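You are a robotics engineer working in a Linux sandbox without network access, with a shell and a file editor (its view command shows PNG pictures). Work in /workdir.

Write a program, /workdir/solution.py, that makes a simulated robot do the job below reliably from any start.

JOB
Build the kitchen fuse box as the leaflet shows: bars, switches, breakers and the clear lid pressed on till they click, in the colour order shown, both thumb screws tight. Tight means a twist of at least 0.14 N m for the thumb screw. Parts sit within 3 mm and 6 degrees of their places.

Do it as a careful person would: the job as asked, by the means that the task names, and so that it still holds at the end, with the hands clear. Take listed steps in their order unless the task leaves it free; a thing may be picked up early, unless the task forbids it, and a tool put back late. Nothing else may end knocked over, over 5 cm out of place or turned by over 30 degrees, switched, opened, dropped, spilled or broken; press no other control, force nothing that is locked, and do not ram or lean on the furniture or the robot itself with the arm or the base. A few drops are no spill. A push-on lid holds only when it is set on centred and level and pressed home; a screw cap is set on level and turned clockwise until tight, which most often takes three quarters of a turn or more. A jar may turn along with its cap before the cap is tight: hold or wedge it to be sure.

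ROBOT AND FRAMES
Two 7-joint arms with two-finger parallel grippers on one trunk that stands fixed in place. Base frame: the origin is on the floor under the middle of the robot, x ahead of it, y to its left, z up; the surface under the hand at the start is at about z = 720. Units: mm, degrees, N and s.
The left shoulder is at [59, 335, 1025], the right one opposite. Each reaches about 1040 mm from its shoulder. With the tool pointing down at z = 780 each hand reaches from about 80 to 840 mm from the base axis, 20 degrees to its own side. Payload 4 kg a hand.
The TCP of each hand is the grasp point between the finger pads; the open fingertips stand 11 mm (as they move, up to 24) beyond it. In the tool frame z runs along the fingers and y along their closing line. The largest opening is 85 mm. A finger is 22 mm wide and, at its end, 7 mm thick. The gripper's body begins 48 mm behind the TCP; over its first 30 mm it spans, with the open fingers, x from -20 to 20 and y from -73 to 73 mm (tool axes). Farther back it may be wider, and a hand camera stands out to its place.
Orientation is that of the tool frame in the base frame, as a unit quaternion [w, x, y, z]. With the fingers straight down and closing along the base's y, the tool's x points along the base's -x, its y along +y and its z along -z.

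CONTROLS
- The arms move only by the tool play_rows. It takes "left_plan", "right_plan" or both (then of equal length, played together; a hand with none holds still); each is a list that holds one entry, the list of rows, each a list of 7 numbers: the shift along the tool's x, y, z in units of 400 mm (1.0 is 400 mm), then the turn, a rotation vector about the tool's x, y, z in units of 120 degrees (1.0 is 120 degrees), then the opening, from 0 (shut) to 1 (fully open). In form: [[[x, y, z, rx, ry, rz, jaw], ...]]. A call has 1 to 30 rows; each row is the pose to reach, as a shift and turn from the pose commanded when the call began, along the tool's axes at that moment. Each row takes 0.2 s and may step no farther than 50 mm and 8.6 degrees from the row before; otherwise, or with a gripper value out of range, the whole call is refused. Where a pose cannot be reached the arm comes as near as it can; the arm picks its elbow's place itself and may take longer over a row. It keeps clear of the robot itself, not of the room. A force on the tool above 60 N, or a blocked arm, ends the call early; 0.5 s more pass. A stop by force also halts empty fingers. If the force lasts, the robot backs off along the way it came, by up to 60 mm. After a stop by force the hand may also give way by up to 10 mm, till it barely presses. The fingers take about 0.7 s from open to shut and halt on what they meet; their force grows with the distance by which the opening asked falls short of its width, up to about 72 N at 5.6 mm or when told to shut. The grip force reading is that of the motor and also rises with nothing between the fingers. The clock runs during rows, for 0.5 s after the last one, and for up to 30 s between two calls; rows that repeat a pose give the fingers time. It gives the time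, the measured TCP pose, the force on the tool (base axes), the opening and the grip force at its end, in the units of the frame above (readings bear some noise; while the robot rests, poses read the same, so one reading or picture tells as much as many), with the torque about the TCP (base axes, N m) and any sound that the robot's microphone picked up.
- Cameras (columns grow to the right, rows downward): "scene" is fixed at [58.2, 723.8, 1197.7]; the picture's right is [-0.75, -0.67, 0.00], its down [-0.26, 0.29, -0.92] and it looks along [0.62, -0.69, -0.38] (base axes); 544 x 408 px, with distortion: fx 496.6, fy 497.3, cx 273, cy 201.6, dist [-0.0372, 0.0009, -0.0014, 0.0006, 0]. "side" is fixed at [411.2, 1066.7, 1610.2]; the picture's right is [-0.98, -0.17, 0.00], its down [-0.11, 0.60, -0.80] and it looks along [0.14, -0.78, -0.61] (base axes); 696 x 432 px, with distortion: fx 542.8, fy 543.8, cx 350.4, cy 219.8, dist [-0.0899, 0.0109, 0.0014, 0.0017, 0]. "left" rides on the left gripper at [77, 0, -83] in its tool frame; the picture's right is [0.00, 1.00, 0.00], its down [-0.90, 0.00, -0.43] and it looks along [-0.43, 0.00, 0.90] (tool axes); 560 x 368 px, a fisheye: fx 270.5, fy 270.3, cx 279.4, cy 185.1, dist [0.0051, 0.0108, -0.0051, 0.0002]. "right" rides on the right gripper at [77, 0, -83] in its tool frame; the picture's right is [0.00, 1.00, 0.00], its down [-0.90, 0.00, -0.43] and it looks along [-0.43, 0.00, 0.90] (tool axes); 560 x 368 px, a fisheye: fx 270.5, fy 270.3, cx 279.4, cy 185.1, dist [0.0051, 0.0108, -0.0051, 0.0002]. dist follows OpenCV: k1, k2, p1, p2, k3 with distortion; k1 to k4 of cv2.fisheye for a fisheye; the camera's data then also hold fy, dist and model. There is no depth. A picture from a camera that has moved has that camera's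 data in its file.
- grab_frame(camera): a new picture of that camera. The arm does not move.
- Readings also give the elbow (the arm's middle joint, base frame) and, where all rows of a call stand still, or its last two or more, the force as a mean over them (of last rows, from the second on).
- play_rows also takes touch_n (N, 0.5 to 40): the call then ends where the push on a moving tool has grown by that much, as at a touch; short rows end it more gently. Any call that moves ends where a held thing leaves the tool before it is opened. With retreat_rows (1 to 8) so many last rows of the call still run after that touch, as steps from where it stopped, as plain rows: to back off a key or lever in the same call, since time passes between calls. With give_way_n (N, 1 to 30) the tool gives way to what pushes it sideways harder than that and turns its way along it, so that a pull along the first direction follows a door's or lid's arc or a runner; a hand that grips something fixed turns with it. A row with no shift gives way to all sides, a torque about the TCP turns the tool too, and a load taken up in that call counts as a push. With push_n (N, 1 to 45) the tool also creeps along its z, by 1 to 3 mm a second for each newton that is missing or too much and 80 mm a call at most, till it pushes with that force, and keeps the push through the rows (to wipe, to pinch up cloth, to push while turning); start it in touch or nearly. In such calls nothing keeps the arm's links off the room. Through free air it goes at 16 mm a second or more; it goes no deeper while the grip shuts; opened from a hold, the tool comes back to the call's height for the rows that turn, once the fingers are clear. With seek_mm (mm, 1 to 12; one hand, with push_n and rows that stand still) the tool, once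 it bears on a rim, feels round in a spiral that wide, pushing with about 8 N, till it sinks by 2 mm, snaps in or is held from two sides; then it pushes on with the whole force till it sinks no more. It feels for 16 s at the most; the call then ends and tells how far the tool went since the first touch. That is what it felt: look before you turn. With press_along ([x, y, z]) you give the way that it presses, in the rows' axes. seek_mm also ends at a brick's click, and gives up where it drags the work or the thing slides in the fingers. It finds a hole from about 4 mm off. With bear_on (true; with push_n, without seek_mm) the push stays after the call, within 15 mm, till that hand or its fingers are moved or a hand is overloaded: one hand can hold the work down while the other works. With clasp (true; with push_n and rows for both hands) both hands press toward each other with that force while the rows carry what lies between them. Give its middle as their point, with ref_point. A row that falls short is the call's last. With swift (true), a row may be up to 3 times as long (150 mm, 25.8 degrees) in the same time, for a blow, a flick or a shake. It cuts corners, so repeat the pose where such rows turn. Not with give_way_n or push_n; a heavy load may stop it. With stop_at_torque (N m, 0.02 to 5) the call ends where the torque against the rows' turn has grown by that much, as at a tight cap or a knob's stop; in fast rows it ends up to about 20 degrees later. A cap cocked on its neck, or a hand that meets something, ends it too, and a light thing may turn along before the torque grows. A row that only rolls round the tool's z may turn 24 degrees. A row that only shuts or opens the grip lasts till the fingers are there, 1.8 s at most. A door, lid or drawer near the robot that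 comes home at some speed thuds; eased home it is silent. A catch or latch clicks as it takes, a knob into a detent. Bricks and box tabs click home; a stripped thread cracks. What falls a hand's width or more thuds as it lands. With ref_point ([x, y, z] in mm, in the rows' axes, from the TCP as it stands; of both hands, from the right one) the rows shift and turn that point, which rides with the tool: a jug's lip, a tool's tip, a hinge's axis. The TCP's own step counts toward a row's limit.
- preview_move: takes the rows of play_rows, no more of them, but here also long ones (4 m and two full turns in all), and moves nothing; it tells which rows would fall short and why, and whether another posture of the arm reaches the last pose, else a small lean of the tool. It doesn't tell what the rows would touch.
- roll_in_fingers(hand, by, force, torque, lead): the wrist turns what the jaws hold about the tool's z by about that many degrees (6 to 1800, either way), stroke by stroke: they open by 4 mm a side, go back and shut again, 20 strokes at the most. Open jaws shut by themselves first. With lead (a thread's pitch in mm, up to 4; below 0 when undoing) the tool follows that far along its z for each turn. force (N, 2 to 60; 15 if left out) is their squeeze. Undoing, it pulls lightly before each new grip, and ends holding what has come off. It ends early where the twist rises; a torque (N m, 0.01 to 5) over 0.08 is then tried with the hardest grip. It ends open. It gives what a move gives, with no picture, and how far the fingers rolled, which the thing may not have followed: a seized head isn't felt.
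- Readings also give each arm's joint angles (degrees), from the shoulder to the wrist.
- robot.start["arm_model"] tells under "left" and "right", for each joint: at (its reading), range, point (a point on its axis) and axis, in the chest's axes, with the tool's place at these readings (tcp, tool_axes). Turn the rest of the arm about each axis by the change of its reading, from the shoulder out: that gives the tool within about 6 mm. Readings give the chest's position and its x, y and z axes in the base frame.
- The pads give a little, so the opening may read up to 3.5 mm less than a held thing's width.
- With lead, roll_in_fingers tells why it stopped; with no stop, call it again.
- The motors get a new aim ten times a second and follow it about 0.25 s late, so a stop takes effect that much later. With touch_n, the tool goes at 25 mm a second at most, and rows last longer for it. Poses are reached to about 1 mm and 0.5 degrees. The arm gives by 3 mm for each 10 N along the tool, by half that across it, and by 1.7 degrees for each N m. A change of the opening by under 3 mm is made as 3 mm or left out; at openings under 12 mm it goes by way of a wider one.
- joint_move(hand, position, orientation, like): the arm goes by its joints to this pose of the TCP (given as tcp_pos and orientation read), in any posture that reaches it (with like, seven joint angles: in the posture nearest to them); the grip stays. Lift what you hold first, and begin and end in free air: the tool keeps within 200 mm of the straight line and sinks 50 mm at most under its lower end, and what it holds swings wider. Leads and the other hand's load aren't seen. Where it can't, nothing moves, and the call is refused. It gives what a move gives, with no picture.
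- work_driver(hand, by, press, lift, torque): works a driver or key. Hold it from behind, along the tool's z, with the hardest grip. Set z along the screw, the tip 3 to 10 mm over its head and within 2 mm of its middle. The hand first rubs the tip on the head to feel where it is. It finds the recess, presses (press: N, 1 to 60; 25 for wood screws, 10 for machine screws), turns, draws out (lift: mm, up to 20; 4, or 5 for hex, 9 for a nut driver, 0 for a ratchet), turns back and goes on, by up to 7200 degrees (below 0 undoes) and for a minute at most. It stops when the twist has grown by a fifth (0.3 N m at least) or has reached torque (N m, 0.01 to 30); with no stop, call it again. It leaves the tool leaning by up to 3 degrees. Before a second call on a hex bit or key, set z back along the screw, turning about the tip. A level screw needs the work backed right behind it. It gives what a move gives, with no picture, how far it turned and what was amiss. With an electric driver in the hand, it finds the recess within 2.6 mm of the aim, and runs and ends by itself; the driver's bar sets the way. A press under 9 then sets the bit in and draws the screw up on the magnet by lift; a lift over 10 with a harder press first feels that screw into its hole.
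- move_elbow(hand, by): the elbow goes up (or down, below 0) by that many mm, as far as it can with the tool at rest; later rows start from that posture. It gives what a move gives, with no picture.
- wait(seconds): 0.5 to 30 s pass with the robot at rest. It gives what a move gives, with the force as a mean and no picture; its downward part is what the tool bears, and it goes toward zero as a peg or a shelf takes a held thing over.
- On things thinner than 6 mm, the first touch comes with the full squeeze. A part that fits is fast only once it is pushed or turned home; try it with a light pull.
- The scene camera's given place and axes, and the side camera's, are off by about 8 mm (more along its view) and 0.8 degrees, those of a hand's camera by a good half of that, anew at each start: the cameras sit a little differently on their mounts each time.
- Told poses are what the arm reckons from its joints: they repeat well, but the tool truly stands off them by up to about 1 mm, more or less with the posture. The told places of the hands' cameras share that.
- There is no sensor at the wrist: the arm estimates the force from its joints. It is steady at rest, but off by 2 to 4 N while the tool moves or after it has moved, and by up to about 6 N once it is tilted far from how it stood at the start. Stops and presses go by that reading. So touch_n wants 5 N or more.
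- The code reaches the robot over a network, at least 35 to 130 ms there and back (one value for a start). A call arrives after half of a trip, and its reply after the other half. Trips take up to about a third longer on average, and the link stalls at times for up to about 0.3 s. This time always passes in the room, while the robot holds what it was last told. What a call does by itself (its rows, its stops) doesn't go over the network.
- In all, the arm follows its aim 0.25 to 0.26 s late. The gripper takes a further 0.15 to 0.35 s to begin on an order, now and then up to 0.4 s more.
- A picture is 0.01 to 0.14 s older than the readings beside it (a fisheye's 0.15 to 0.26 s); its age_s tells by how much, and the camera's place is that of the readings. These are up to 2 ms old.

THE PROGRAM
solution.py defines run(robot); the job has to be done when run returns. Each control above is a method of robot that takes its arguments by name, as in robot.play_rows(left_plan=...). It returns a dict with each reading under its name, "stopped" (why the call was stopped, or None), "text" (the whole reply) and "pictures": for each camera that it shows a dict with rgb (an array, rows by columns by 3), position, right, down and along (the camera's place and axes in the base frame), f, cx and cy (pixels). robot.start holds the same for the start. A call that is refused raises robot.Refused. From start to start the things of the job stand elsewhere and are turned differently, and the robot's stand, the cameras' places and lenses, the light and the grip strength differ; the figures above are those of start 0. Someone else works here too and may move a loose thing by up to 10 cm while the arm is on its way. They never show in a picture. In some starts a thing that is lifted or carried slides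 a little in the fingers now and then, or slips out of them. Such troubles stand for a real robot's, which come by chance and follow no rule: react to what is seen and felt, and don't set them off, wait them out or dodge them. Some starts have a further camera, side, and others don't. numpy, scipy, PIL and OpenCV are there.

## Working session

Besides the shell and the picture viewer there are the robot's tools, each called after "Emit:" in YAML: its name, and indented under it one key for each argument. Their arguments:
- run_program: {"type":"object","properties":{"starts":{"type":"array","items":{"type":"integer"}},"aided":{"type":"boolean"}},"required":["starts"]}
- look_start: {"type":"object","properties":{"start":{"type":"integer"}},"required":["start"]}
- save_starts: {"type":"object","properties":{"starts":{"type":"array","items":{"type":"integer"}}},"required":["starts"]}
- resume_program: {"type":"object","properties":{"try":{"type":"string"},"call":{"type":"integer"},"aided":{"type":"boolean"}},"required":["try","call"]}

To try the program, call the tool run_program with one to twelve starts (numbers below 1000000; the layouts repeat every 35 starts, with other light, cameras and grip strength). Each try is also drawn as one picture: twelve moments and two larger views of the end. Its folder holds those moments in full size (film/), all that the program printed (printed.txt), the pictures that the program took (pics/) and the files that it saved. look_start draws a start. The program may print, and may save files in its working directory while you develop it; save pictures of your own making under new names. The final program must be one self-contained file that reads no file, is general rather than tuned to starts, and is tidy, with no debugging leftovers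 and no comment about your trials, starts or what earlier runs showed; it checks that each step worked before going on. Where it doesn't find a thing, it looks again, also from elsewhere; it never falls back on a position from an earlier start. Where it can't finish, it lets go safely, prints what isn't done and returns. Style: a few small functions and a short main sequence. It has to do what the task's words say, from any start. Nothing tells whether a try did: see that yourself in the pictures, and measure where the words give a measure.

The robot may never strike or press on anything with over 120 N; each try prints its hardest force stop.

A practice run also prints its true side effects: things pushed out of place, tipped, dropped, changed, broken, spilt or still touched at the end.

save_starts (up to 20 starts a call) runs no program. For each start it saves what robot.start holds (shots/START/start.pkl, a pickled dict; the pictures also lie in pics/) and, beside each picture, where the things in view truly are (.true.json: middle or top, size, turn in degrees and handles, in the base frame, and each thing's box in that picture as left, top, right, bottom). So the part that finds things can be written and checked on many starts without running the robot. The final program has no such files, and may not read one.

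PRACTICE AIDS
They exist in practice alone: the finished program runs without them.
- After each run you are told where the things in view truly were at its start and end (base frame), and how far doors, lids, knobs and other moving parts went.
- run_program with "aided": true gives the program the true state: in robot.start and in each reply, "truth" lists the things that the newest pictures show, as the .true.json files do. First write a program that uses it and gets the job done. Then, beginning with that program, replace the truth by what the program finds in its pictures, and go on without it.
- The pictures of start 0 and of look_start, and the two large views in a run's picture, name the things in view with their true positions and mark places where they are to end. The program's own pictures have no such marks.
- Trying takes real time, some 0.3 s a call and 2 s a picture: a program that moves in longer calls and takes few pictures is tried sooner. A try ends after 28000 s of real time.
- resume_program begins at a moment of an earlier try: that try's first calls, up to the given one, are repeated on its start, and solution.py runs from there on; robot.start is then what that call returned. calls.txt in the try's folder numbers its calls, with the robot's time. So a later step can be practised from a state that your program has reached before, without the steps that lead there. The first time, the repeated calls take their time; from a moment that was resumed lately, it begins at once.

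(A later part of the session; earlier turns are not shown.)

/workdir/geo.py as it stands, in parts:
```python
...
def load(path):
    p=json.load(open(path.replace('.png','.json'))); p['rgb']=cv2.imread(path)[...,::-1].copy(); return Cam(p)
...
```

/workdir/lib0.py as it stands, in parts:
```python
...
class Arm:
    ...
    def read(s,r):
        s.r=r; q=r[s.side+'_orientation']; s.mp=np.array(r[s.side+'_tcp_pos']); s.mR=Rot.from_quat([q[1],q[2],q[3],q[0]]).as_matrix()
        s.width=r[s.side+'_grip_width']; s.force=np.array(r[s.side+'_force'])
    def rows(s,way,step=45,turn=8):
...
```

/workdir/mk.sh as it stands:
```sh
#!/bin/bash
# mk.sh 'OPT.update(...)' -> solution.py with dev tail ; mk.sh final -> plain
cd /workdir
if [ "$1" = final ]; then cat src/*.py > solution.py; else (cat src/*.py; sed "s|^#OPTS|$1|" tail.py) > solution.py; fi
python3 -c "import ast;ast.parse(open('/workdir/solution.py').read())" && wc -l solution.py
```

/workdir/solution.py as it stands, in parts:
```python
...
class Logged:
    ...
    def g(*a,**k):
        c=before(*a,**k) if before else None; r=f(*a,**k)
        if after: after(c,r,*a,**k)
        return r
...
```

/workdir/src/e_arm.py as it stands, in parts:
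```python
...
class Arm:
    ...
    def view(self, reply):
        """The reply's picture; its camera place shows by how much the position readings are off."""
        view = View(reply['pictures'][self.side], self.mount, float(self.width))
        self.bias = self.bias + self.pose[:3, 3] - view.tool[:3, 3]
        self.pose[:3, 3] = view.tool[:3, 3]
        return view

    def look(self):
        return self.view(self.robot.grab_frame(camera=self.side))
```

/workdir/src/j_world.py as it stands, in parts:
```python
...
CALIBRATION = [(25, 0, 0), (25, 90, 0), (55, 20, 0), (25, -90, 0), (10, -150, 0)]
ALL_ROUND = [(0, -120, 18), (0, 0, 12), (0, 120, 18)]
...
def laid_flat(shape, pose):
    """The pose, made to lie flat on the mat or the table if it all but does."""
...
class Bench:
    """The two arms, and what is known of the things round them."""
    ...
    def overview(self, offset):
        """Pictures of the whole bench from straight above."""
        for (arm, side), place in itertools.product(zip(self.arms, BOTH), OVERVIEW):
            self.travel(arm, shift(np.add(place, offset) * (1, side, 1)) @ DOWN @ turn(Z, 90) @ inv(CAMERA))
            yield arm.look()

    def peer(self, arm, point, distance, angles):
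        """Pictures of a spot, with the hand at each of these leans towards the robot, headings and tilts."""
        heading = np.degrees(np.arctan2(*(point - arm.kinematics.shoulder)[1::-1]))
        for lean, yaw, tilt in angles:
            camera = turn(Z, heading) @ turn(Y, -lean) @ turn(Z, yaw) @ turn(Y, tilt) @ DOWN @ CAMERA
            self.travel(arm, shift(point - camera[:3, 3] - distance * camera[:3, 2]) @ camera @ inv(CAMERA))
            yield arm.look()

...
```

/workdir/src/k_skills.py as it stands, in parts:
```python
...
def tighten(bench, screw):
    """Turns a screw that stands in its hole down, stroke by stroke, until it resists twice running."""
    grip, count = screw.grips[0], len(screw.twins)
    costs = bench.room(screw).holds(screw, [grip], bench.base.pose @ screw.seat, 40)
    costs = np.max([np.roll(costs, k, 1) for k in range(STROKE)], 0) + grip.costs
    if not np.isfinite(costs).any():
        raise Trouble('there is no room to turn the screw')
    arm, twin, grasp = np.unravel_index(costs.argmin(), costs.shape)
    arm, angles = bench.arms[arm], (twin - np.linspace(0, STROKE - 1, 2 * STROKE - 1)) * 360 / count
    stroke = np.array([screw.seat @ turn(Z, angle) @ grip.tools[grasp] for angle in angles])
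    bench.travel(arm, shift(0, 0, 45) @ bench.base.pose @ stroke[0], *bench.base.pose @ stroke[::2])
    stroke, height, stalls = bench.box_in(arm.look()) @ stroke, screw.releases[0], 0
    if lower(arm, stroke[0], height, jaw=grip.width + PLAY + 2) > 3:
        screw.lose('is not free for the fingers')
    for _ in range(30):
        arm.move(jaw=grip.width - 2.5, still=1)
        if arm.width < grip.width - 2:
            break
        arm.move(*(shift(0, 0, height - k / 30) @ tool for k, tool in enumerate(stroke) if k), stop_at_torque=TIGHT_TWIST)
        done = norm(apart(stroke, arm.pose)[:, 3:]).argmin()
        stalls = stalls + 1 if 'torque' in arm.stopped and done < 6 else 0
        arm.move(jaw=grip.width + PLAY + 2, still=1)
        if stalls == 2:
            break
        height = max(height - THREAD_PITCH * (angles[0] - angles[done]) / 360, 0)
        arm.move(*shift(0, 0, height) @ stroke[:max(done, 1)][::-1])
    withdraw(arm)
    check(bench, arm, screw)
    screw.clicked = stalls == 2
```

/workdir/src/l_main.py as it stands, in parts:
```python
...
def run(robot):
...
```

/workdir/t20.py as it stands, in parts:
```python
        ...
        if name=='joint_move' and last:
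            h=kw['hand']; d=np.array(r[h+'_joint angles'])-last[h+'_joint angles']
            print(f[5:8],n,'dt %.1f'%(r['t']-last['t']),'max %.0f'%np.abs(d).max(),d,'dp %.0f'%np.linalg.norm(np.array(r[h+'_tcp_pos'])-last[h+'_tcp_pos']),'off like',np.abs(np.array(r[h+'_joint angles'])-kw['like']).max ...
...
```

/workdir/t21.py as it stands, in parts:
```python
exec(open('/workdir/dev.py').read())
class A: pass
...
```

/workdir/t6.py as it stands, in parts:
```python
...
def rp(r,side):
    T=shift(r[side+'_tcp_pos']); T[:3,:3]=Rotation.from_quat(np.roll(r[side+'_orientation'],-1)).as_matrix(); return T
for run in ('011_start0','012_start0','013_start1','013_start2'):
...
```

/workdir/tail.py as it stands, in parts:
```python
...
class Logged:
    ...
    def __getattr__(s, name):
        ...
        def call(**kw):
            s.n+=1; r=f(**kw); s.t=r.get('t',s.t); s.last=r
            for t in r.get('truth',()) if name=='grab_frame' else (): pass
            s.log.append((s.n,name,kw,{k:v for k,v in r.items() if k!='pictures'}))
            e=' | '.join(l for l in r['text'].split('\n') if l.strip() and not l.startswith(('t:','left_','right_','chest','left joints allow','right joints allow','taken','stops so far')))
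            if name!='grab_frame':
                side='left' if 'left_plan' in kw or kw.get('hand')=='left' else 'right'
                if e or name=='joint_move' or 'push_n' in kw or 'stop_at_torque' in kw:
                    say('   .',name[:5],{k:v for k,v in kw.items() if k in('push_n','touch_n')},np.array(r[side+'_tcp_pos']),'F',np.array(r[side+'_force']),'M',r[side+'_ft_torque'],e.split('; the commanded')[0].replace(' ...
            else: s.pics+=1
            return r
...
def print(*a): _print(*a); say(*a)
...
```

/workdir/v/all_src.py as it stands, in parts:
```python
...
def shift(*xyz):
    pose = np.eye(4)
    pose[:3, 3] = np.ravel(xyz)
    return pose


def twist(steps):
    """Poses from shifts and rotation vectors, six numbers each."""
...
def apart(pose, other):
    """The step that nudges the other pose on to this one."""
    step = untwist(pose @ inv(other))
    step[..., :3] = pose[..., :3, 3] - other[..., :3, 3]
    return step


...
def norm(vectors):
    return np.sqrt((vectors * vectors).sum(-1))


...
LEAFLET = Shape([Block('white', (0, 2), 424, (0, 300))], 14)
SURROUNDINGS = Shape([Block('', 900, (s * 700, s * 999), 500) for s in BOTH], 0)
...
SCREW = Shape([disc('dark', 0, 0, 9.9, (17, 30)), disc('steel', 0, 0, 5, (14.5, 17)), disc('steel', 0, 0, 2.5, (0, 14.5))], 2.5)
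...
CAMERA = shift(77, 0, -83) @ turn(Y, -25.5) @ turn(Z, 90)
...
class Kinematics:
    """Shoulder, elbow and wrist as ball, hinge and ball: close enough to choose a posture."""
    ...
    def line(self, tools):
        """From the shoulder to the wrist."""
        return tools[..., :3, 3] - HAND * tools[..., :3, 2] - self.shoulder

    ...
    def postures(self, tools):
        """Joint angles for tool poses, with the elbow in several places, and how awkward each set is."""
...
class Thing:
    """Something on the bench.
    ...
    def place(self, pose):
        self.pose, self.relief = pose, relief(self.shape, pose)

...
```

```bash
cd /workdir; cat > mock.py <<'E'
exec(open('/workdir/dev.py').read())
class Refused(Exception): pass
class Mock:
    Refused=Refused
    def __init__(s,k):
        s.start=pickle.load(open(f'shots/{k}/start.pkl','rb')); s.r=dict(s.start); s.t=0; s.n=0; s.thing=0; s.kin={d:Kinematics(s.start,d) for d in('left','right')}; s.pose={}; s.swings=0; s.strokes=0
        for d in s.kin:
            T=shift(s.r[d+'_tcp_pos']); T[:3,:3]=Rotation.from_quat(np.roll(s.r[d+'_orientation'],-1)).as_matrix(); s.pose[d]=T
    def put(s,d,T,like=None):
        s.pose[d]=T; s.r[d+'_tcp_pos']=T[:3,3].tolist(); s.r[d+'_orientation']=np.roll(Rotation.from_matrix(T[:3,:3]).as_quat(),1).tolist()
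        J=s.kin[d].postures(T)[0]; old=np.array(s.r[d+'_joint angles'] if like is None else like); j=J[np.abs(J-old).sum(1).argmin()]; s.r[d+'_joint angles']=j
        if like is None and np.abs(j-old).max()>90: print('   joint jump',old.round(),j.round())
        if norm(s.kin[d].line(T))>736: print('   span',norm(s.kin[d].line(T)))
    def play_rows(s,**kw):
        d='left' if 'left_plan' in kw else 'right'; rows=np.array(kw[d+'_plan'][0]); s.n+=1; assert len(rows)<=30
        P=np.r_[[s.pose[d]],s.pose[d]@twist(rows[:,:6]*np.repeat([400,120],3))]; st=apart(P[1:],P[:-1])
        assert norm(st[:,:3]).max()<50 and norm(st[:,3:]).max()<8.6,st
        for T in P[1:]: s.put(d,T)
        w=max(rows[-1,6]*85,s.thing if d==s.side else 0); s.t+=.6+np.maximum(.2,norm(st[:,:3])/25*('touch_n' in kw)).sum()+.8*(len(rows)==1 and w!=s.r[d+'_grip_width']); s.r[d+'_grip_width']=w
        s.r['text']='heard: snap' if 'push_n' in kw else ''; s.r['stopped']=None
        if 'stop_at_torque' in kw:
            s.strokes+=1
            if s.strokes%23 in(0,22): s.put(d,P[1],s.r[d+'_joint angles']); s.r['stopped']='torque'
        return dict(s.r)
    side='left'
    def joint_move(s,hand,position,orientation,like):
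        T=shift(position); T[:3,:3]=Rotation.from_quat(np.roll(orientation,-1)).as_matrix(); s.put(hand,T,like); s.t+=2.5; s.swings+=1; s.r['text']=''; return dict(s.r)
    def grab_frame(s,camera):
        p=dict(s.start['pictures'][camera]); C=s.pose[camera]@CAMERA; p.update(position=C[:3,3],right=C[:3,0],down=C[:3,1],along=C[:3,2]); s.pics=getattr(s,'pics',0)+1; return dict(pictures={camera:p})
def survey_(b):
    box,poses=pickle.load(open(f'v/det{K}.pkl','rb')); box=shift(box[0,3],box[1,3],732); list(b.overview((0,0,0))); [list(b.peer(a,box[:3,3],270,CALIBRATION)) for a in b.arms[::-1]]; print('survey',M.t,M.swings)
    b.mat.place(box); b.base.place(box); b.scenery=[Thing('leaflet',LEAFLET,poses[-2]),Thing('s',SURROUNDINGS,box)]
    for p,pose in zip(b.parts,poses): p.place(laid_flat(p.shape,pose)); p.sure=pose[2,2]>.9
Bench.survey=survey_
def search_(b,p):
    arm=min(b.arms,key=lambda arm:norm(arm.kinematics.shoulder-p.middle)); list(b.peer(arm,p.middle,185,ALL_ROUND)); p.sure=True
Bench.search=search_
Bench.sight=lambda b,p,v,g,s:p.place(g[0]) if p.shape is not SCREW or len(g)==1 or M.strokes%23==0 and M.fresh else p.place(g[1])
Bench.box_in=lambda b,v,*h:b.base.pose
look_at_load=lambda a:a.look()
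_pick=pick; _t=tighten
def pick(b,p,h): M.thing,M.side,M.fresh=h.width,h.arm.side,False; print('  hop',p.name,h.arm.side,round(M.t),M.swings) if V else 0; _pick(b,p,h)
def tighten(b,p):
    M.fresh=True; M.thing=19.8; tr=b.travel
    def travel(a,*g): M.side=a.side; tr(a,*g)
    b.travel=travel; _t(b,p); del b.travel
V=len(sys.argv)==2
for K in map(int,sys.argv[1:]):
    M=Mock(K); t=time.time(); run(M); print(K,'sim',round(M.t),'calls',M.n,'pics',M.pics,'swings',M.swings,'cpu',round(time.time()-t),flush=True)
E
export OMP_NUM_THREADS=1; timeout 550 python3 mock.py 0 2>&1 | tail -70
```

```text
survey 166.60000000000002 14
  hop grommet left 167 14
  hop grommet left 199 15
  hop grommet right 241 16
  hop blue bar right 308 19
  hop blue bar left 331 19
  hop black breaker right 400 20
  hop green bar right 426 21
  hop green bar left 458 22
  hop green bar right 499 24
  hop busbar left 542 25
  hop main switch right 578 25
  hop earth leakage switch right 617 26
  hop purple breaker right 652 26
  hop blue breaker left 688 26
  hop black breaker right 727 26
  hop black breaker left 766 26
  hop orange breaker right 805 26
  hop green breaker right 843 26
  hop blank module right 875 26
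  hop cover left 915 26
  hop thumb screw right 955 27
  hop thumb screw left 1226 27
  hop clear lid left 1501 28
The fuse box is built.
0 sim 1547 calls 790 pics 116 swings 28 cpu 43
```

```bash
cd /workdir; ./mk.sh "S=int(os.getcwd().split('start')[-1]); OPT.update(fly=1,only={2:range(8),1:range(14,19)}[S])"
```

```text
1680 solution.py
```

Emit:
run_program:
  starts: [2,1]
  aided: true

```text
start 2: the program ran to its end; ended at 1118 s after 559 calls; force stops 0; side effects: none; picture: runs/017_start2/film.png
truly, at the start (base frame, mm): cable grommet middle [505.0, 118.0, 725.0], turned -79.0 degrees; cable grommet middle [540.0, -4.0, 746.0], turned -90.0 degrees; cable grommet middle [540.0, -68.0, 746.0], turned -90.0 degrees; busbar middle [592.0, -20.0, 743.0], turned -90.0 degrees; fuse box cover middle [707.0, 243.0, 749.0], turned -90.0 degrees; blue neutral bar middle [575.0, -251.0, 739.0], turned -169.0 degrees; green earth bar middle [554.0, -340.0, 739.0], turned 93.0 degrees; main switch middle [755.0, -225.0, 770.0], turned -90.0 degrees; earth leakage switch middle [653.0, -350.0, 770.0], turned -90.0 degrees; purple breaker middle [755.0, -415.0, 770.0], turned -90.0 degrees; blue breaker middle [653.0, -215.0, 770.0], turned -90.0 degrees; black breaker middle [755.0, -325.0, 770.0], turned -90.0 degrees; black breaker middle [653.0, -285.0, 770.0], turned -90.0 degrees; orange breaker middle [653.0, -415.0, 770.0], turned -90.0 degrees; green breaker middle [755.0, -280.0, 770.0], turned -90.0 degrees; blank module middle [536.0, -450.0, 741.0], turned -103.0 degrees
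truly, at the end (base frame, mm): cable grommet middle [770.0, -135.0, 747.0], turned -92.0 degrees; cable grommet middle [788.0, 14.0, 765.0], turned -91.0 degrees; cable grommet middle [787.0, -41.0, 765.0], turned -91.0 degrees; busbar middle [590.0, -19.0, 743.0], turned -90.0 degrees; fuse box cover middle [705.0, 243.0, 749.0], turned -90.0 degrees; blue neutral bar middle [573.0, -250.0, 739.0], turned -169.0 degrees; green earth bar middle [583.0, -371.0, 739.0], turned 93.0 degrees; main switch middle [753.0, -225.0, 770.0], turned -90.0 degrees; earth leakage switch middle [650.0, -350.0, 770.0], turned -90.0 degrees; purple breaker middle [752.0, -415.0, 770.0], turned -90.0 degrees; blue breaker middle [651.0, -215.0, 770.0], turned -90.0 degrees; black breaker middle [753.0, -325.0, 770.0], turned -90.0 degrees; black breaker middle [651.0, -285.0, 770.0], turned -90.0 degrees; orange breaker middle [650.0, -415.0, 770.0], turned -90.0 degrees; green breaker middle [753.0, -280.0, 770.0], turned -90.0 degrees; blank module middle [534.0, -449.0, 741.0], turned -103.0 degrees
Trouble: the grommet was not grasped as planned
Trouble: the grommet is not where it was
Trouble: the hand has no room with the grommet
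Trouble: the hand has no room with the grommet
Trouble: the grommet was not grasped as planned
Trouble: the grommet cannot be grasped
Trouble: the grommet cannot be grasped
Not done: grommet, blue bar, green bar, busbar, main switch, earth leakage switch, purple breaker, blue breaker, black breaker, black breaker, orange breaker, green breaker, blank module, cover, thumb screw, thumb screw, clear lid
calls 559 pics 107 t 1117.7 real 1467 cpu 214

start 1: the program ran to its end; ended at 640 s after 329 calls; force stops 0; side effects: fusebox thumb screw1 is still touched; picture: runs/017_start1/film.png
truly, at the start (base frame, mm): cable grommet middle [524.0, 231.0, 746.0], turned -123.0 degrees; cable grommet middle [540.0, 146.0, 746.0], turned -90.0 degrees; cable grommet middle [540.0, 82.0, 746.0], turned -90.0 degrees; busbar middle [592.0, 130.0, 743.0], turned -90.0 degrees; fuse box cover middle [707.0, 393.0, 749.0], turned -90.0 degrees; blue neutral bar middle [503.0, -131.0, 734.0], turned 86.0 degrees; green earth bar middle [519.0, -199.0, 738.0], turned -170.0 degrees; main switch middle [755.0, -75.0, 770.0], turned -90.0 degrees; earth leakage switch middle [653.0, -200.0, 770.0], turned -90.0 degrees; purple breaker middle [755.0, -265.0, 770.0], turned -90.0 degrees; blue breaker middle [653.0, -65.0, 770.0], turned -90.0 degrees; black breaker middle [755.0, -175.0, 770.0], turned -90.0 degrees; black breaker middle [653.0, -135.0, 770.0], turned -90.0 degrees; orange breaker middle [653.0, -265.0, 770.0], turned -90.0 degrees; green breaker middle [755.0, -130.0, 770.0], turned -90.0 degrees; blank module middle [755.0, -220.0, 765.0], turned -90.0 degrees
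truly, at the end (base frame, mm): cable grommet middle [524.0, 231.0, 746.0], turned -123.0 degrees; cable grommet middle [540.0, 146.0, 746.0], turned -90.0 degrees; cable grommet middle [540.0, 82.0, 746.0], turned -90.0 degrees; busbar middle [592.0, 130.0, 743.0], turned -90.0 degrees; fuse box cover middle [706.0, 110.0, 789.0], turned -90.0 degrees; blue neutral bar middle [503.0, -131.0, 734.0], turned 86.0 degrees; green earth bar middle [519.0, -199.0, 738.0], turned -170.0 degrees; main switch middle [755.0, -75.0, 770.0], turned -90.0 degrees; earth leakage switch middle [653.0, -200.0, 770.0], turned -90.0 degrees; purple breaker middle [755.0, -265.0, 770.0], turned -90.0 degrees; blue breaker middle [653.0, -65.0, 770.0], turned -90.0 degrees; black breaker middle [755.0, -175.0, 770.0], turned -90.0 degrees; black breaker middle [653.0, -135.0, 770.0], turned -90.0 degrees; orange breaker middle [653.0, -265.0, 770.0], turned -90.0 degrees; green breaker middle [755.0, -130.0, 770.0], turned -90.0 degrees; blank module middle [707.0, 202.0, 771.0], turned -90.0 degrees
Trouble: the thumb screw is not where it was
Trouble: the hand has no room with the thumb screw
Trouble: there is no place for the thumb screw
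Trouble: there is no place for the thumb screw
Trouble: there is no place for the thumb screw
Trouble: there is no place for the thumb screw
Trouble: there is no place for the thumb screw
Trouble: there is no place for the thumb screw
Trouble: there is no place for the thumb screw
Trouble: there is no place for the thumb screw
Trouble: there is no place for the thumb screw
Trouble: there is no place for the thumb screw
Trouble: there is no place for the thumb screw
Trouble: there is no place for the thumb screw
Trouble: there is no place for the thumb screw
Trouble: there is no place for the thumb screw
Trouble: there is no place for the thumb screw
Trouble: there is no place for the thumb screw
Not done: thumb screw, thumb screw, clear lid
calls 329 pics 59 t 639.7 real 866 cpu 139
```

```bash
cd /workdir; grep -v "  fly " runs/017_start2/dev.txt | cut -c1-230 | head -150
```

```text
[6 t26 r26]    . joint {} [524.9 459.9 930.2] F [-1.5 -1.  -1.1] M [0.07, -0.1, -0.03] 
[18 t38 r40]    . joint {} [525.1 280.1 930.2] F [-1.  -0.1  0. ] M [0.07, -0.07, -0.2] 
[28 t50 r52]    . joint {} [705.1 100.  963.3] F [-0.9 -2.5 -0.1] M [0.28, -0.33, 0.03] 
[33 t59 r60]    . joint {} [ 419.1  445.3 1056. ] F [-0.6 -2.9 -1. ] M [0.32, -0.12, 0.06] 
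[37 t67 r67]    . joint {} [ 525.3 -460.7  930.4] F [-2.6  0.6 -1.9] M [-0.25, -0.53, -0.14] 
[57 t90 r90]    . joint {} [ 705.3 -101.4  960.9] F [-0.6  2.7  0.3] M [-0.25, -0.06, -0.12] 
[59 t92 r104] box [703.9 -36.9 738.7   0.8  -0.1  -0.1] 0.34
[65 t113 r122]    . joint {} [625.5 -29.8 934.8] F [-1.   1.2 -1.2] M [-0.17, -0.17, -0.24] 
[71 t128 r137]    . joint {} [597.3 -71.4 944. ] F [-1.9 -0.1 -0.3] M [0.07, -0.28, -0.23] 
[81 t143 r152]    . joint {} [655.9 -80.8 935.9] F [-2.3  0.9 -0.1] M [-0.19, -0.29, -0.08] 
[86 t153 r162]    . joint {} [ 419.4 -447.1 1054.4] F [-0.5  1.4 -0.4] M [-0.2, -0.09, -0.08] 
[97 t180 r190]    . joint {} [613.3  30.2 937.5] F [-1.2  1.6 -4.4] M [-0.37, -0.42, -0.43] 
[103 t192 r202]    . joint {} [624.  -36.8 942. ] F [-0.6 -1.1 -1.7] M [-0.04, -0.04, -0.03] 
[109 t198 r214] calibrated [707.2 -39.2 732.    0.    0.    0.1] 0.57 [(array([-2.1,  3.8, -6.3,  0.5,  0.2, -0.4]), array([152.1, 146.9, 138.8], dtype=float32)), (array([-1. , -4.6,  5.4, -0.1,  0.6, -0.2]), array([127.8, 126.6, 
[109 t198 r258] stock True [('leaflet', array([941.4,  26.8, 849.8])), ('clutter', array([707.2, -39.2, 732. ])), ('cloth', array([ 633. , -597. ,  782.5]))] 
      grommet [540.8  -3.8 746.4] up[-0. -0.  1.] yaw-89 0.63
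      grommet [540.6 -67.7 748.4] up[ 0. -0.  1.] yaw-92 0.62
      grommet [505.4 117.2 727.6] up[ 1. -0.  0.] yaw-80 0.58
      blue bar [ 576.1 -250.3  739. ] up[1. 0. 0.] yaw11 0.66
      green bar [ 554.4 -338.6  739. ] up[ 1. -0.  0.] yaw-87 0.65
      busbar [592.7 -19.5 745. ] up[ 0. -0.  1.] yaw90 0.61
      main switch [ 755.4 -223.6  770.3] up[ 0. -0.  1.] yaw90 0.63
      earth leakage switch [ 653.7 -348.8  770.3] up[0. 0. 1.] yaw90 0.72
      purple breaker [ 756.1 -413.9  770.3] up[ 0. -0.  1.] yaw90 0.75
      blue breaker [ 653.3 -213.7  770.3] up[0. 0. 1.] yaw90 0.75
      black breaker [ 653.5 -283.8  770.3] up[0. 0. 1.] yaw90 0.68
      black breaker [ 755.6 -323.5  770.3] up[0. 0. 1.] yaw90 0.59
      orange breaker [ 653.8 -413.9  770.3] up[ 0. -0.  1.] yaw90 0.63
      green breaker [ 755.6 -278.4  770.3] up[0. 0. 1.] yaw90 0.58
      blank module [ 537.1 -448.9  740.9] up[ 0.  1. -0.] yaw76 0.80
      cover [707.4 242.6 751.6] up[ 0. -0.  1.] yaw90 0.53
      thumb screw [ 598.9 -159.1  743.6] up[1.  0.1 0. ] yaw-4 0.57
      thumb screw [ 553.2 -183.6  747. ] up[-0. -0.  1.] yaw-78 0.45
      clear lid [567.2 242.  751.9] up[-0.  0.  1.] yaw-90 0.52
[109 t198 r258] HOP grommet [540.8  -3.8 746.4] up[-0. -0.  1.] yaw-89 left w32 lean 30>30 cost 5.3 to [790.6  15.9 773. ] up [0. 0. 1.]
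[112 t232 r284]   sight grommet [-0.5 -0.6  0.3 -0.   0.  -0.9] [0.65, 0.63] TRUE cable grommet [-0.3  0.3 -0.7] yaw-90.0 tilt0
[120 t245 r307]    . joint {} [779.5  16.3 867.4] F [ 0.1 -1.6 -1. ] M [0.05, -0.08, -0.04] 
[122 t246 r310]   load [-1.   0.3  0.3 -0.1 -0.6  0.1] first 0.46 best 0.47 n27 w31.9 TRUE cable grommet [-1.5  0.7 -0.5] yaw-90.0 tilt0
[122 t246 r311]   box [-1.1, -1.24, 1.26, 0.06, -0.08, -0.03] [0.54, 0.55]
[126 t250 r318]   load [-0.2  0.1  0.3  0.   0.1  0. ] first 0.64 best 0.64 n27 w31.9 TRUE cable grommet [-1.3  0.3 -0.4] yaw-90.0 tilt1
[126 t250 r318]   box [-1.15, -1.21, 1.1, 0.08, -0.09, -0.01] [0.54, 0.53]
[128 t253 r324]    . play_ {'touch_n': 6} [778.5  14.2 813.3] F [ 1.2 -1.1 -0.9] M [0.05, -0.2, -0.03] stopped in row 4 (left hand): touch
[130 t255 r331]    . play_ {'touch_n': 6} [779.3  15.5 810.9] F [ 1.  -1.2 -2.3] M [0.22, -0.44, 0.0] stopped in row 4 (left hand): touch
[132 t258 r338]    . play_ {'touch_n': 6} [779.2  16.4 811.7] F [ 2.6 -2.3 -0.9] M [0.15, -0.42, 0.14] stopped in row 4 (left hand): touch
[134 t260 r349]    . play_ {'touch_n': 6} [778.4  15.3 810. ] F [-0.7 -2.  -2.4] M [0.17, -0.38, -0.01] stopped in row 4 (left hand): touch
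[136 t262 r358]    . play_ {'touch_n': 6} [778.7  14.3 803. ] F [ 1.5 -2.5 -2.5] M [0.25, -0.34, 0.1] stopped in row 4 (left hand): touch
[136 t262 r358]   in at [ 0.9 -0.5 16.5  0.2 -0.2 -0.1] release 16.0
[142 t268 r368]   box [-1.71, -1.17, 1.18, 0.04, -0.08, -0.04] [0.54, 0.54]
[142 t268 r368]   sight grommet [-0.3 -0.1 -0.1 -0.   1.8  0.1] [0.6, 0.14, 0.57] TRUE cable grommet [ 1.4  0.5 -1.2] yaw-90.0 tilt0
[142 t268 r368]   check [0.3 1.8]
[142 t268 r368] FITTED grommet
[142 t268 r368] HOP grommet [538.9 -68.7 748.4] up[ 0. -0.  1.] yaw-92 right w32 lean 15>15 cost 5.0 to [789.  -40.3 773. ] up [0. 0. 1.]
[149 t284 r383]   sight grommet [ 0.8  2.7 -0.3 -0.   0.1  0.7] [0.72, 0.73] TRUE cable grommet [ 0.4 -2.  -2. ] yaw-90.0 tilt0
[157 t298 r405]    . joint {} [780.  -40.7 864. ] F [-2.3 -0.2 -0.7] M [0.06, -0.43, -0.09] 
[159 t300 r408]   load [ 0.   0.6  0.8 -0.1 -0.6 -0.1] first 0.59 best 0.59 n27 w32.5 TRUE cable grommet [ 0.3 -0.8 -0.4] yaw-89.0 tilt2
[159 t300 r408]   box [1.41, 1.4, 1.95, -0.03, -0.04, 0.07] [0.68, 0.68]
[163 t303 r415]   load [-0.2 -0.1  0.2 -0.1  0.  -0.1] first 0.67 best 0.67 n27 w32.5 TRUE cable grommet [ 0.3 -1.6 -0.5] yaw-89.0 tilt2
[163 t303 r415]   box [0.02, -0.02, 1.72, -0.01, -0.05, 0.05] [0.68, 0.68]
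[165 t306 r421]   in at [-0.8 -0.1 14.9  0.1  0.1  0.1] release 16.0
[171 t312 r430]   box [-0.09, -0.12, 1.51, -0.06, -0.02, 0.0] [0.66, 0.66]
[171 t312 r430]   sight grommet [-0.9 -0.2 -1.9  0.4  0.7 -0.5] [0.77, 0.23, 0.74] TRUE cable grommet [ 0.7 -0.9  0.4] yaw-90.0 tilt0
[171 t312 r430]   check [2.1 0.9]
[171 t312 r430] FITTED grommet
[171 t312 r430] search grommet [505.1 117.4 727.6] up[ 1. -0.  0.] yaw-80
[181 t334 r450]    . joint {} [521.8 109.  847. ] F [-0.5 -0.7  1.1] M [-0.23, 0.14, -0.02] 
[187 t342 r459]   found [506.2 117.3 725. ] up[ 1. -0.  0.] yaw-79 0.59 TRUE cable grommet [-1.2  0.7 -0. ] yaw-79.0 tilt90
[187 t342 r464] HOP grommet [506.2 117.3 725. ] up[ 1. -0.  0.] yaw-79 right w32 lean 0>0 cost 15.8 to [ 544. -288.  737.] up [1. 0. 0.]
[192 t356 r480]   sight grommet [-1.   1.2  0.2  0.   0.  -0.2] [0.6, 0.6] TRUE cable grommet [-0.2 -0.5 -0.2] yaw-79.0 tilt90
[200 t369 r498]   load [-0.8  0.1  0.7  0.   0.1 -0. ] first 0.63 best 0.63 n27 w31.9 TRUE cable grommet [-0.4 -0.6  0.6] yaw0.0 tilt90
[204 t374 r508] HOP grommet [ 544.  -288.1  737. ] up[ 1.  0. -0.] yaw-0 left w32 lean 45>45 cost 10.4 to [790.5 -93.8 773. ] up [0. 0. 1.]
[210 t394 r528]    . joint {} [ 543.2 -272.8  852.7] F [ 1.7  1.5 -2.8] M [-0.55, 0.42, -0.29] 
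[212 t395 r530]   sight grommet [ 0.3  1.4 -0.3 -0.   0.  -0.1] [0.65, 0.62] TRUE cable grommet [-0.3 -1.4  0.3] yaw0.0 tilt90
[220 t412 r556]    . joint {} [767.9 -93.9 903.7] F [-2.8 -0.9 -1.7] M [-0.13, -0.43, 0.31] 
[222 t413 r559]   load [ 1.5  0.4  6.   0.2  6.4 -0.3] first 0.23 best 0.83 n54 w31.9 TRUE cable grommet [-3.4  0.3  1.2] yaw-89.0 tilt177
[222 t413 r560]   box [-2.7, -1.15, 0.21, -0.04, -0.09, -0.09] [0.51, 0.5]
[226 t417 r567]   load [ 0.2 -0.1 -0.3 -0.1  0.   0.1] first 0.80 best 0.80 n27 w31.9 TRUE cable grommet [-2.8  0.2  0.5] yaw-90.0 tilt177
[226 t417 r567]   box [0.1, 0.1, 0.33, 0.04, -0.1, -0.08] [0.38, 0.38]
[228 t420 r572]    . play_ {'touch_n': 6} [760.7 -95.6 804.1] F [-2.9 -1.4 -2.2] M [0.08, -0.57, 0.3] stopped in row 5 (left hand): touch
[230 t423 r577]    . play_ {'touch_n': 6} [761.1 -95.5 803.9] F [-3.  -1.7 -0.2] M [0.16, -0.46, 0.35] stopped in row 4 (left hand): touch
[232 t425 r583]    . play_ {'touch_n': 6} [760.4 -94.7 804. ] F [-1.8 -1.7 -1.8] M [0.05, -0.42, 0.12] stopped in row 5 (left hand): touch
[234 t428 r588]    . play_ {'touch_n': 6} [758.7 -94.9 802.7] F [-1.6 -1.  -2.4] M [-0.09, -0.44, 0.2] stopped in row 4 (left hand): touch
[236 t430 r593]    . play_ {'touch_n': 6} [760.7 -96.6 804.1] F [-3.2 -0.9 -0.5] M [0.04, -0.38, -0.01] stopped in row 4 (left hand): touch
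[238 t432 r598]    . play_ {'touch_n': 6} [761.4 -95.6 804. ] F [ 0.  -1.3 -1.8] M [0.02, -0.4, 0.24] stopped in row 4 (left hand): touch
[240 t434 r604]    . play_ {'touch_n': 6} [761.8 -93.5 803.8] F [-2.5 -1.9 -0.9] M [0.17, -0.43, 0.23] stopped in row 4 (left hand): touch
[242 t437 r609]    . play_ {'touch_n': 6} [760.  -93.8 803.9] F [-2.3 -2.1 -2.1] M [0.25, -0.6, 0.18] stopped in row 3 (left hand): touch
[244 t439 r615]   in at [-1.3  1.2 14.6  0.   0.2 -0.2] release 16.0
[250 t446 r623]   box [0.45, -0.27, 0.12, -0.06, -0.07, -0.03] [0.54, 0.54]
[250 t446 r623]   sight grommet [-9.8 27.7  1.6 -0.4  0.6 -1.6] [0.0, 0.0, 0.44] TRUE cable grommet [11.7 26.7 -1.9] yaw-90.0 tilt0
[250 t446 r623]   check [29.4  1.7]
[250 t446 r627] HOP grommet [777.9 -67.4 758.6] up[-0. -0.  1.] yaw88 right w32 lean 14>15 cost 3.8 to [ 580.  -392.   746.4] up [0. 0. 1.]
[255 t463 r643]    . joint {} [ 419.2  445.7 1055.4] F [-0.2 -1.2  0.3] M [0.05, 0.05, -0.04] 
[259 t469 r650]   sight grommet [ -3.4 -19.5   0.1  -0.    0.    2.6] [0.13, 0.43] TRUE cable grommet [ -9.6  -7.1 -11.7] yaw-89.0 tilt90
[264 t477 r664] Trouble: the grommet was not grasped as planned
[264 t477 r664] search grommet [774.6 -86.9 758.7] up[-0. -0.  1.] yaw91
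[283 t514 r705]    . joint {} [ 739.3 -160.   980.3] F [-0.8  2.5 -0.2] M [-0.39, -0.06, -0.09] 
[285 t516 r713]   found [ 695.  -306.6  754.3] up[-0.   1.   0.1] yaw-99 0.61 TRUE black breaker [-42.   21.6  15.7] yaw-90.0 tilt0
[285 t516 r713] search grommet [ 695.  -306.6  754.3] up[-0.   1.   0.1] yaw-99
[296 t542 r740]    . joint {} [ 680.  -283.6  887.9] F [-1.2  2.8 -0.2] M [-0.4, -0.43, 0.03] 
[308 t562 r761]    . joint {} [ 640.6 -366.9  977. ] F [-1.3  0.5 -1.6] M [-0.08, -0.19, 0.03] 
[310 t563 r764]   found [ 602.7 -157.3  756.5] up[0.1 0.1 1. ] yaw65 0.37 TRUE blue breaker [ 50.3 -57.7  13.5] yaw-90.0 tilt0
[310 t563 r764] HOP grommet [ 602.7 -157.3  756.5] up[0.1 0.1 1. ] yaw65 right w32 lean 10>15 cost 6.4 to [787.7 -95.1 773. ] up [0. 0. 1.]
[315 t583 r781]    . joint {} [ 595.8 -156.4  888. ] F [-1.7  2.1 -0.2] M [-0.45, -0.24, -0.06] 
[317 t584 r784] Trouble: the grommet is not where it was
[317 t584 r784] search grommet [ 602.7 -157.3  756.5] up[0.1 0.1 1. ] yaw65
[323 t602 r801]    . joint {} [ 596.6 -186.1  887.7] F [-2.8 -1.2 -1.7] M [0.19, -0.18, -0.13] 
[333 t622 r820]    . joint {} [ 581.2 -139.5  877.6] F [-0.8  2.2 -2.5] M [-0.42, -0.19, 0.0] 
[341 t636 r836]    . joint {} [ 572.  -167.8  998. ] F [-1.9  0.4 -2.8] M [-0.04, -0.4, -0.05] 
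[346 t644 r845]    . joint {} [ 566.7 -229.4  986. ] F [-0.2  0.8 -0.4] M [-0.22, 0.08, -0.06] 
[351 t654 r854]    . joint {} [ 419.9 -446.9 1054.6] F [-0.4  1.1 -0.2] M [-0.21, -0.11, -0.19] 
[355 t660 r861]    . joint {} [549.8 472.8 957.7] F [-1.8 -0.9 -2. ] M [0.01, -0.2, -0.08] 
[360 t668 r868]    . joint {} [729.7 473.6 997.8] F [ 0.1 -2.6 -2.1] M [0.23, -0.05, 0.21] 
[368 t678 r880]    . joint {} [549.6 293.3 957.7] F [-2.5 -1.3 -0.9] M [0.16, -0.21, 0.06] 
[376 t688 r892]    . joint {} [729.6 113.1 997.9] F [-1.7 -2.  -0.9] M [0.37, -0.3, 0.01] 
[383 t699 r903]    . joint {} [ 550.6 -473.1  957. ] F [-1.2  2.4 -2.3] M [-0.29, -0.34, -0.29] 
[388 t708 r911]    . joint {} [ 730.3 -474.   996.7] F [-1.3  0.  -2.5] M [-0.15, -0.33, -0.09] 
[396 t718 r923]    . joint {} [ 550.3 -293.5  956.6] F [-1.2 -0.9 -1.2] M [0.02, -0.26, -0.09] 
[404 t729 r935]    . joint {} [ 731.  -113.4  997.8] F [ 0.3 -0.2 -1.8] M [0.07, -0.21, -0.06] 
[406 t730 r971] stock True [('leaflet', array([941.4,  26.8, 849.8])), ('clutter', array([707.2, -39.2, 732. ])), ('cloth', array([ 633. , -597. ,  782.5]))] 
      grommet [792.  14. 766.] up[ 0.6 -0.3 -0.7] yaw-88 0.42
      blue bar [ 575.9 -249.7  739. ] up[ 1. -0.  0.] yaw11 0.64
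      green bar [ 585.6 -370.2  739. ] up[ 1. -0.  0.] yaw-87 0.63
      busbar [592.6 -19.6 745.8] up[-0. -0.  1.] yaw90 0.67
      main switch [ 755.5 -223.4  770.3] up[ 0. -0.  1.] yaw90 0.66
      earth leakage switch [ 653.7 -348.6  770.3] up[-0.  0.  1.] yaw90 0.66
      purple breaker [ 756.1 -413.5  770.3] up[ 0. -0.  1.] yaw90 0.75
      blue breaker [ 653.5 -213.6  770.3] up[0. 0. 1.] yaw90 0.76
      black breaker [ 653.5 -283.6  770.3] up[0. 0. 1.] yaw90 0.66
      black breaker [ 755.8 -323.4  770.3] up[0. 0. 1.] yaw90 0.61
      orange breaker [ 653.7 -413.7  770.3] up[-0. -0.  1.] yaw90 0.63
      green breaker [ 755.7 -278.4  772.5] up[ 0. -0.  1.] yaw90 0.64
      blank module [ 537.  -448.7  740.9] up[0. 1. 0.] yaw-67 0.79
      cover [707.5 242.7 752. ] up[-0. -0.  1.] yaw90 0.48
      thumb screw [ 600.8 -158.9  744.1] up[ 1.  -0.2  0. ] yaw-4 0.59
      thumb screw [ 553.2 -184.2  747. ] up[-0. -0.  1.] yaw163 0.44
      clear lid [567.8 241.9 750.6] up[-0.  0.  1.] yaw-90 0.57
[406 t730 r971]   found [792.  14. 766.] up[ 0.6 -0.3 -0.7] yaw-88 0.42 TRUE cable grommet [-2.  0. -9.] yaw-90.0 tilt0
[406 t730 r971] search grommet [792.  14. 766.] up[ 0.6 -0.3 -0.7] yaw-88
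[424 t799 r1041]    . joint {} [ 761.3   27.6 1008.9] F [0.  0.5 0.3] M [-0.28, 0.31, 0.01] 
[429 t806 r1051]   found [ 777.  -170.3  742.6] up[0.9 0.  0.3] yaw-1 0.47 TRUE cable grommet [-10.   61.3   4.4] yaw-83.0 tilt90
[429 t806 r1051] search grommet [ 777.  -170.3  742.6] up[0.9 0.  0.3] yaw-1
[442 t837 r1087]   found [ 778.8 -106.9  743.1] up[ 1.  -0.2  0.1] yaw101 0.49 TRUE cable grommet [-11.8  -2.1   3.9] yaw-83.0 tilt90
[442 t837 r1095] HOP grommet [ 778.8 -106.9  743.1] up[ 1.  -0.2  0.1] yaw101 right w45 lean 11>21 cost 1.5 to [ 556. -308.  737.] up [1. 0. 0.]
[446 t852 r1110]   sight grommet [-0.2 -2.4 -0.1  0.   0.  -6.7] [0.57, 0.58] TRUE cable grommet [-11.7   0.4   3.9] yaw-83.0 tilt90
[446 t852 r1110] Trouble: the hand has no room with the grommet
[446 t852 r1120] HOP grommet [ 778.7 -109.4  743.1] up[ 1.  -0.2  0.1] yaw94 right w45 lean 10>19 cost 1.7 to [ 556. -308.  737.] up [1. 0. 0.]
[450 t864 r1132]   sight grommet [-0.3  0.4 -0.1  0.  -0.  -0.3] [0.39, 0.42] TRUE cable grommet [-11.3  -0.    4. ] yaw-83.0 tilt90
[450 t864 r1133] Trouble: the hand has no room with the grommet
[450 t864 r1143] HOP grommet [ 778.3 -109.   743. ] up[ 1.  -0.2  0.1] yaw94 right w45 lean 10>21 cost 1.8 to [ 556. -308.  737.] up [1. 0. 0.]
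[454 t877 r1156]   sight grommet [ 0.1 -0.6 -0.1  0.   0.   2.3] [0.44, 0.46] TRUE cable grommet [-11.4   0.6   4.1] yaw-83.0 tilt90
[458 t886 r1173]    . play_ {} [ 788.2 -112.4  780.1] F [-1.1 -0.1 -1.6] M [0.04, -0.09, -0.05] right hand out of reach, approached as far as the arm can: row 1 (row 1: the arm is stretched; short by 0.0 mm and 3.0 degrees)
```

```bash
cd /workdir; grep -v "  fly \|\. joint" runs/017_start2/dev.txt | cut -c1-200 | tail -n +118 | grep -v "^      " | head -30; echo; grep -v "  fly \|\. joint" runs/017_start1/dev.txt | cut -c1-220 | grep -v "^      \|no place" | head -70; ls runs/017_start1/pics | head -12
```

```text
[482 t928 r1227] search grommet [777.3  89.8 745.6] up[-0.3  1.  -0.1] yaw-95
[507 t979 r1290]   found [ 776.3 -129.   763.5] up[ 0.3  0.8 -0.5] yaw62 0.51 TRUE cable grommet [ -6.3  -6.  -16.5] yaw-92.0 tilt87
[507 t979 r1290] search grommet [ 776.3 -129.   763.5] up[ 0.3  0.8 -0.5] yaw62
[520 t1009 r1326]   found [ 765.7 -147.   747.5] up[ 1.  -0.1  0.1] yaw-23 0.36 TRUE cable grommet [ 4.3 12.  -0.5] yaw-92.0 tilt87
[520 t1009 r1334] Trouble: the grommet cannot be grasped
[520 t1009 r1334] search grommet [ 765.7 -147.   747.5] up[ 1.  -0.1  0.1] yaw-23
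[535 t1053 r1380]   found [ 784.7 -114.8  752.5] up[ 0.5  0.8 -0. ] yaw-172 0.38 TRUE cable grommet [-14.7 -20.2  -5.5] yaw-92.0 tilt87
[535 t1053 r1393] Trouble: the grommet cannot be grasped
[535 t1053 r1393] search grommet [ 784.7 -114.8  752.5] up[ 0.5  0.8 -0. ] yaw-172
[557 t1112 r1460]   found [775.7  92.7 747.6] up[ 0.2 -0.   1. ] yaw-161 0.46 TRUE cable grommet [ 12.3 -78.7  17.4] yaw-91.0 tilt3
[559 t1118 r1467] Not done: grommet, blue bar, green bar, busbar, main switch, earth leakage switch, purple breaker, blue breaker, black breaker, black breaker, orange breaker, green breaker, blank mo

[60 t92 r108] box [707.4 108.9 727.5  -0.3   0.2   0.3] 0.38
[109 t199 r216] calibrated [706.9 110.5 732.    0.    0.    0.1] 0.63 [(array([-0.1,  0.1, -3.9,  0.1, -0.1,  0.3]), array([130.7, 127.4, 117.8], dtype=float32)), (array([ 5.5,  3.4, -9.4, -0.5,  0. ,  0.2]), array([156.
[109 t199 r277] stock True [('leaflet', array([933.6, 171.5, 852.2])), ('clutter', array([706.9, 110.5, 732. ])), ('cloth', array([ 597. , -474. ,  782.5]))] 
[109 t199 r277] HOP blank module [ 754.9 -219.1  765.5] up[-0. -0.  1.] yaw90 right w18 lean 30>30 cost 3.9 to [706.7 203.5 771.4] up [0. 0. 1.]
[116 t244 r319]   sight blank module [ 0.2  0.1 -0.1  0.   0.1 -0.1] [0.82, 0.82] TRUE blank module [-0.1 -1.  -0.4] yaw-90.0 tilt0
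[126 t260 r348]   load [-0.3  0.1 -3.4  0.1 -0.2 -0.1] first 0.76 best 0.77 n54 w17.6 TRUE blank module [ 1.9 -0.2 -3.1] yaw-90.0 tilt1
[126 t260 r348]   box [0.3, 0.32, 0.18, -0.05, 0.08, -0.02] [0.68, 0.68]
[130 t264 r358]   load [ 0.1  0.2  3.5  0.5  0.6 -0.4] first 0.58 best 0.82 n54 w17.6 TRUE blank module [-0.3 -0.2  0.5] yaw-90.0 tilt1
[130 t264 r358]   box [0.4, 0.09, -0.05, -0.05, 0.07, -0.01] [0.67, 0.67]
[132 t268 r365]    . play_ {'touch_n': 6} [682.3 202.4 822.4] F [ 0.1 -2.  -3.5] M [0.33, -0.2, 0.32] stopped in row 7 (right hand): touch
[134 t271 r375]    . play_ {'touch_n': 6} [682.6 203.  802.9] F [ 1.   1.2 -1.3] M [-0.18, 0.1, 0.0] stopped in row 9 (right hand): touch
[134 t271 r375]   in at [ 0.7 -0.4  1.  -0.1  0.1  0.2] release -0.0
[135 t273 r381]    . play_ {'push_n': 25} [681.5 202.5 801.3] F [-4.1 -4.5 24.8] M [-0.26, 0.01, 0.09] heard: snap
[135 t273 r381]   pressed [-0.4 -0.9 -0.6  0.3 -1.3  0. ] True
[141 t280 r390]   box [0.06, 0.85, 0.14, -0.02, 0.02, -0.02] [0.65, 0.65]
[141 t280 r390]   sight blank module [  0.5  -1.   -1.   -0.5   0.1 180. ] [0.79, 0.79, 0.78] TRUE blank module [-0.3 -1.4  0.5] yaw-90.0 tilt0
[141 t280 r390]   check [1.5 0.4]
[141 t280 r390] FITTED blank module
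[141 t280 r390] HOP cover [707.1 391.5 748.5] up[-0. -0.  1.] yaw90 left w12 lean 15>15 cost 3.8 to [706.9 110.5 789. ] up [0. 0. 1.]
[149 t297 r407]   sight cover [ 1.6  1.8  1.2 -0.  -0.   0.1] [0.39, 0.39] TRUE fuse box cover [-1.7 -0.3 -0.7] yaw-90.0 tilt0
[157 t308 r425]   load [ 0.1  0.6  0.8 -0.   0.3  0. ] first 0.40 best 0.43 n27 w11.9 TRUE fuse box cover [-1.5 -0.1 -0.1] yaw-90.0 tilt0
[157 t308 r425]   box [0.79, 0.23, -1.1, 0.04, -0.01, 0.03] [0.59, 0.51]
[161 t312 r431]   load [-0.1  0.1  0.3  0.1  0.1  0. ] first 0.42 best 0.42 n27 w11.9 TRUE fuse box cover [-1.1 -0.5  0.8] yaw-90.0 tilt0
[161 t312 r431]   box [0.69, -0.49, -1.04, 0.04, 0.01, 0.06] [0.57, 0.36]
[163 t316 r440]   in at [ 0.2  0.1  0.7 -0.1 -0.1  0.1] release 0.0
[169 t322 r449]   box [0.79, 0.48, -0.43, 0.01, -0.0, -0.03] [0.56, 0.54]
[169 t322 r449]   sight cover [-0.1  0.2  0.4  0.  -0.2  0.1] [0.41, 0.41, 0.42] TRUE fuse box cover [-1.5 -1.3  0. ] yaw-90.0 tilt0
[169 t322 r449]   check [0.5 0.2]
[169 t322 r449] FITTED cover
[169 t322 r449] search thumb screw [584.4 -41.1 741.9] up[ 1.  0. -0.] yaw116
[185 t355 r484]   found [585.5 -41.6 741.9] up[ 1. -0. -0.] yaw117 0.64 TRUE blue breaker [ 67.5 -23.4  28.1] yaw-90.0 tilt0
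[185 t355 r490] HOP thumb screw [585.5 -41.6 741.9] up[ 1. -0. -0.] yaw117 left w20 lean 30>30 cost 11.4 to [752.  480.  741.9] up [ 0. -1.  0.]
[193 t381 r518]   sight thumb screw [-1.  -2.3 -0.3  0.  -0.  -0.6] [0.46, 0.46] TRUE blue breaker [ 68.4 -21.1  28.4] yaw-90.0 tilt0
[202 t401 r550]   load [-1.7  0.2  4.2 -0.   5.8  0. ] first 0.44 best 0.65 n54 w19.4 TRUE blank module [ -47.3 -274.3   -0. ] yaw-90.0 tilt0
[206 t407 r558] HOP thumb screw [752.5 479.9 741.9] up[ 0. -1. -0.] yaw-40 left w20 lean 60>30 cost 4.5 to [643.    5.4 795.8] up [0. 0. 1.]
[210 t416 r568]   sight thumb screw [-2.5  2.2 -0.2 -0.  -0.   0.7] [0.35, 0.26] TRUE blank module [ -43.  -280.1   29.3] yaw-90.0 tilt0
[218 t432 r592]   load [-3.2  0.7 13.3 -0.4 -6.1  0.2] first 0.33 best 0.62 n108 w19.4 TRUE blue breaker [  0.9 -73.  -43.7] yaw-90.0 tilt0
[218 t432 r592]   box [-1.38, -0.91, -1.13, -0.03, -0.07, 0.01] [0.51, 0.52]
[222 t436 r598]   load [-0.4 -0.1 -0.2 -0.1 -0.1  0.1] first 0.24 best 0.57 n27 w19.4 TRUE blue breaker [ 11.3 -69.8 -52.9] yaw-90.0 tilt0
[222 t436 r598]   box [-0.29, 0.27, -0.79, -0.07, -0.07, 0.12] [0.52, 0.51]
[224 t439 r605]   in at [-0.  -0.2  5.3  0.2  0.1 -0.4] release 4.7
[229 t445 r616]   box [-0.27, 0.19, -0.97, -0.01, -0.05, 0.11] [0.52, 0.51]
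[229 t445 r616] Trouble: the thumb screw is not where it was
[229 t445 r616] search thumb screw [641.3   4.5 795.7] up[ 0. -0.  1.] yaw-165
[304 t566 r771] stock False [('leaflet', array([933.6, 171.5, 852.2])), ('clutter', array([706.9, 110.5, 732. ])), ('cloth', array([ 597. , -474. ,  782.5]))] 
[304 t566 r771]   found [553.   24.6 747. ] up[-0.  0.  1.] yaw-163 0.41 TRUE cable grommet [-13.   57.4  -1. ] yaw-90.0 tilt0
[304 t566 r772] HOP thumb screw [553.   24.6 747. ] up[-0.  0.  1.] yaw-163 left w20 lean 0>0 cost 0.8 to [641.5   4.4 795.8] up [0. 0. 1.]
[313 t604 r806]   sight thumb screw [ 0.4  0.2 -0.1  0.  -0.  -0. ] [0.38, 0.37] TRUE cable grommet [-13.4  57.3  -0.9] yaw-90.0 tilt0
[324 t625 r840]   load [ -2.    0.2  -0.5  -0.  -17.7  -0. ] first 0.29 best 0.56 n108 w20.2 TRUE blue breaker [ 11.5 -67.4 -54.5] yaw-90.0 tilt0
[324 t625 r840]   box [2.09, 0.86, 0.96, 0.03, -0.08, 0.21] [0.45, 0.45]
[324 t625 r840] Trouble: the hand has no room with the thumb screw
[329 t640 r866] Not done: thumb screw, thumb screw, clear lid
000_left.json
000_left.png
000_right.json
000_right.png
000_scene.json
000_scene.png
000_side.json
000_side.png
012_left.json
012_left.png
019_left.json
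019_left.png
```

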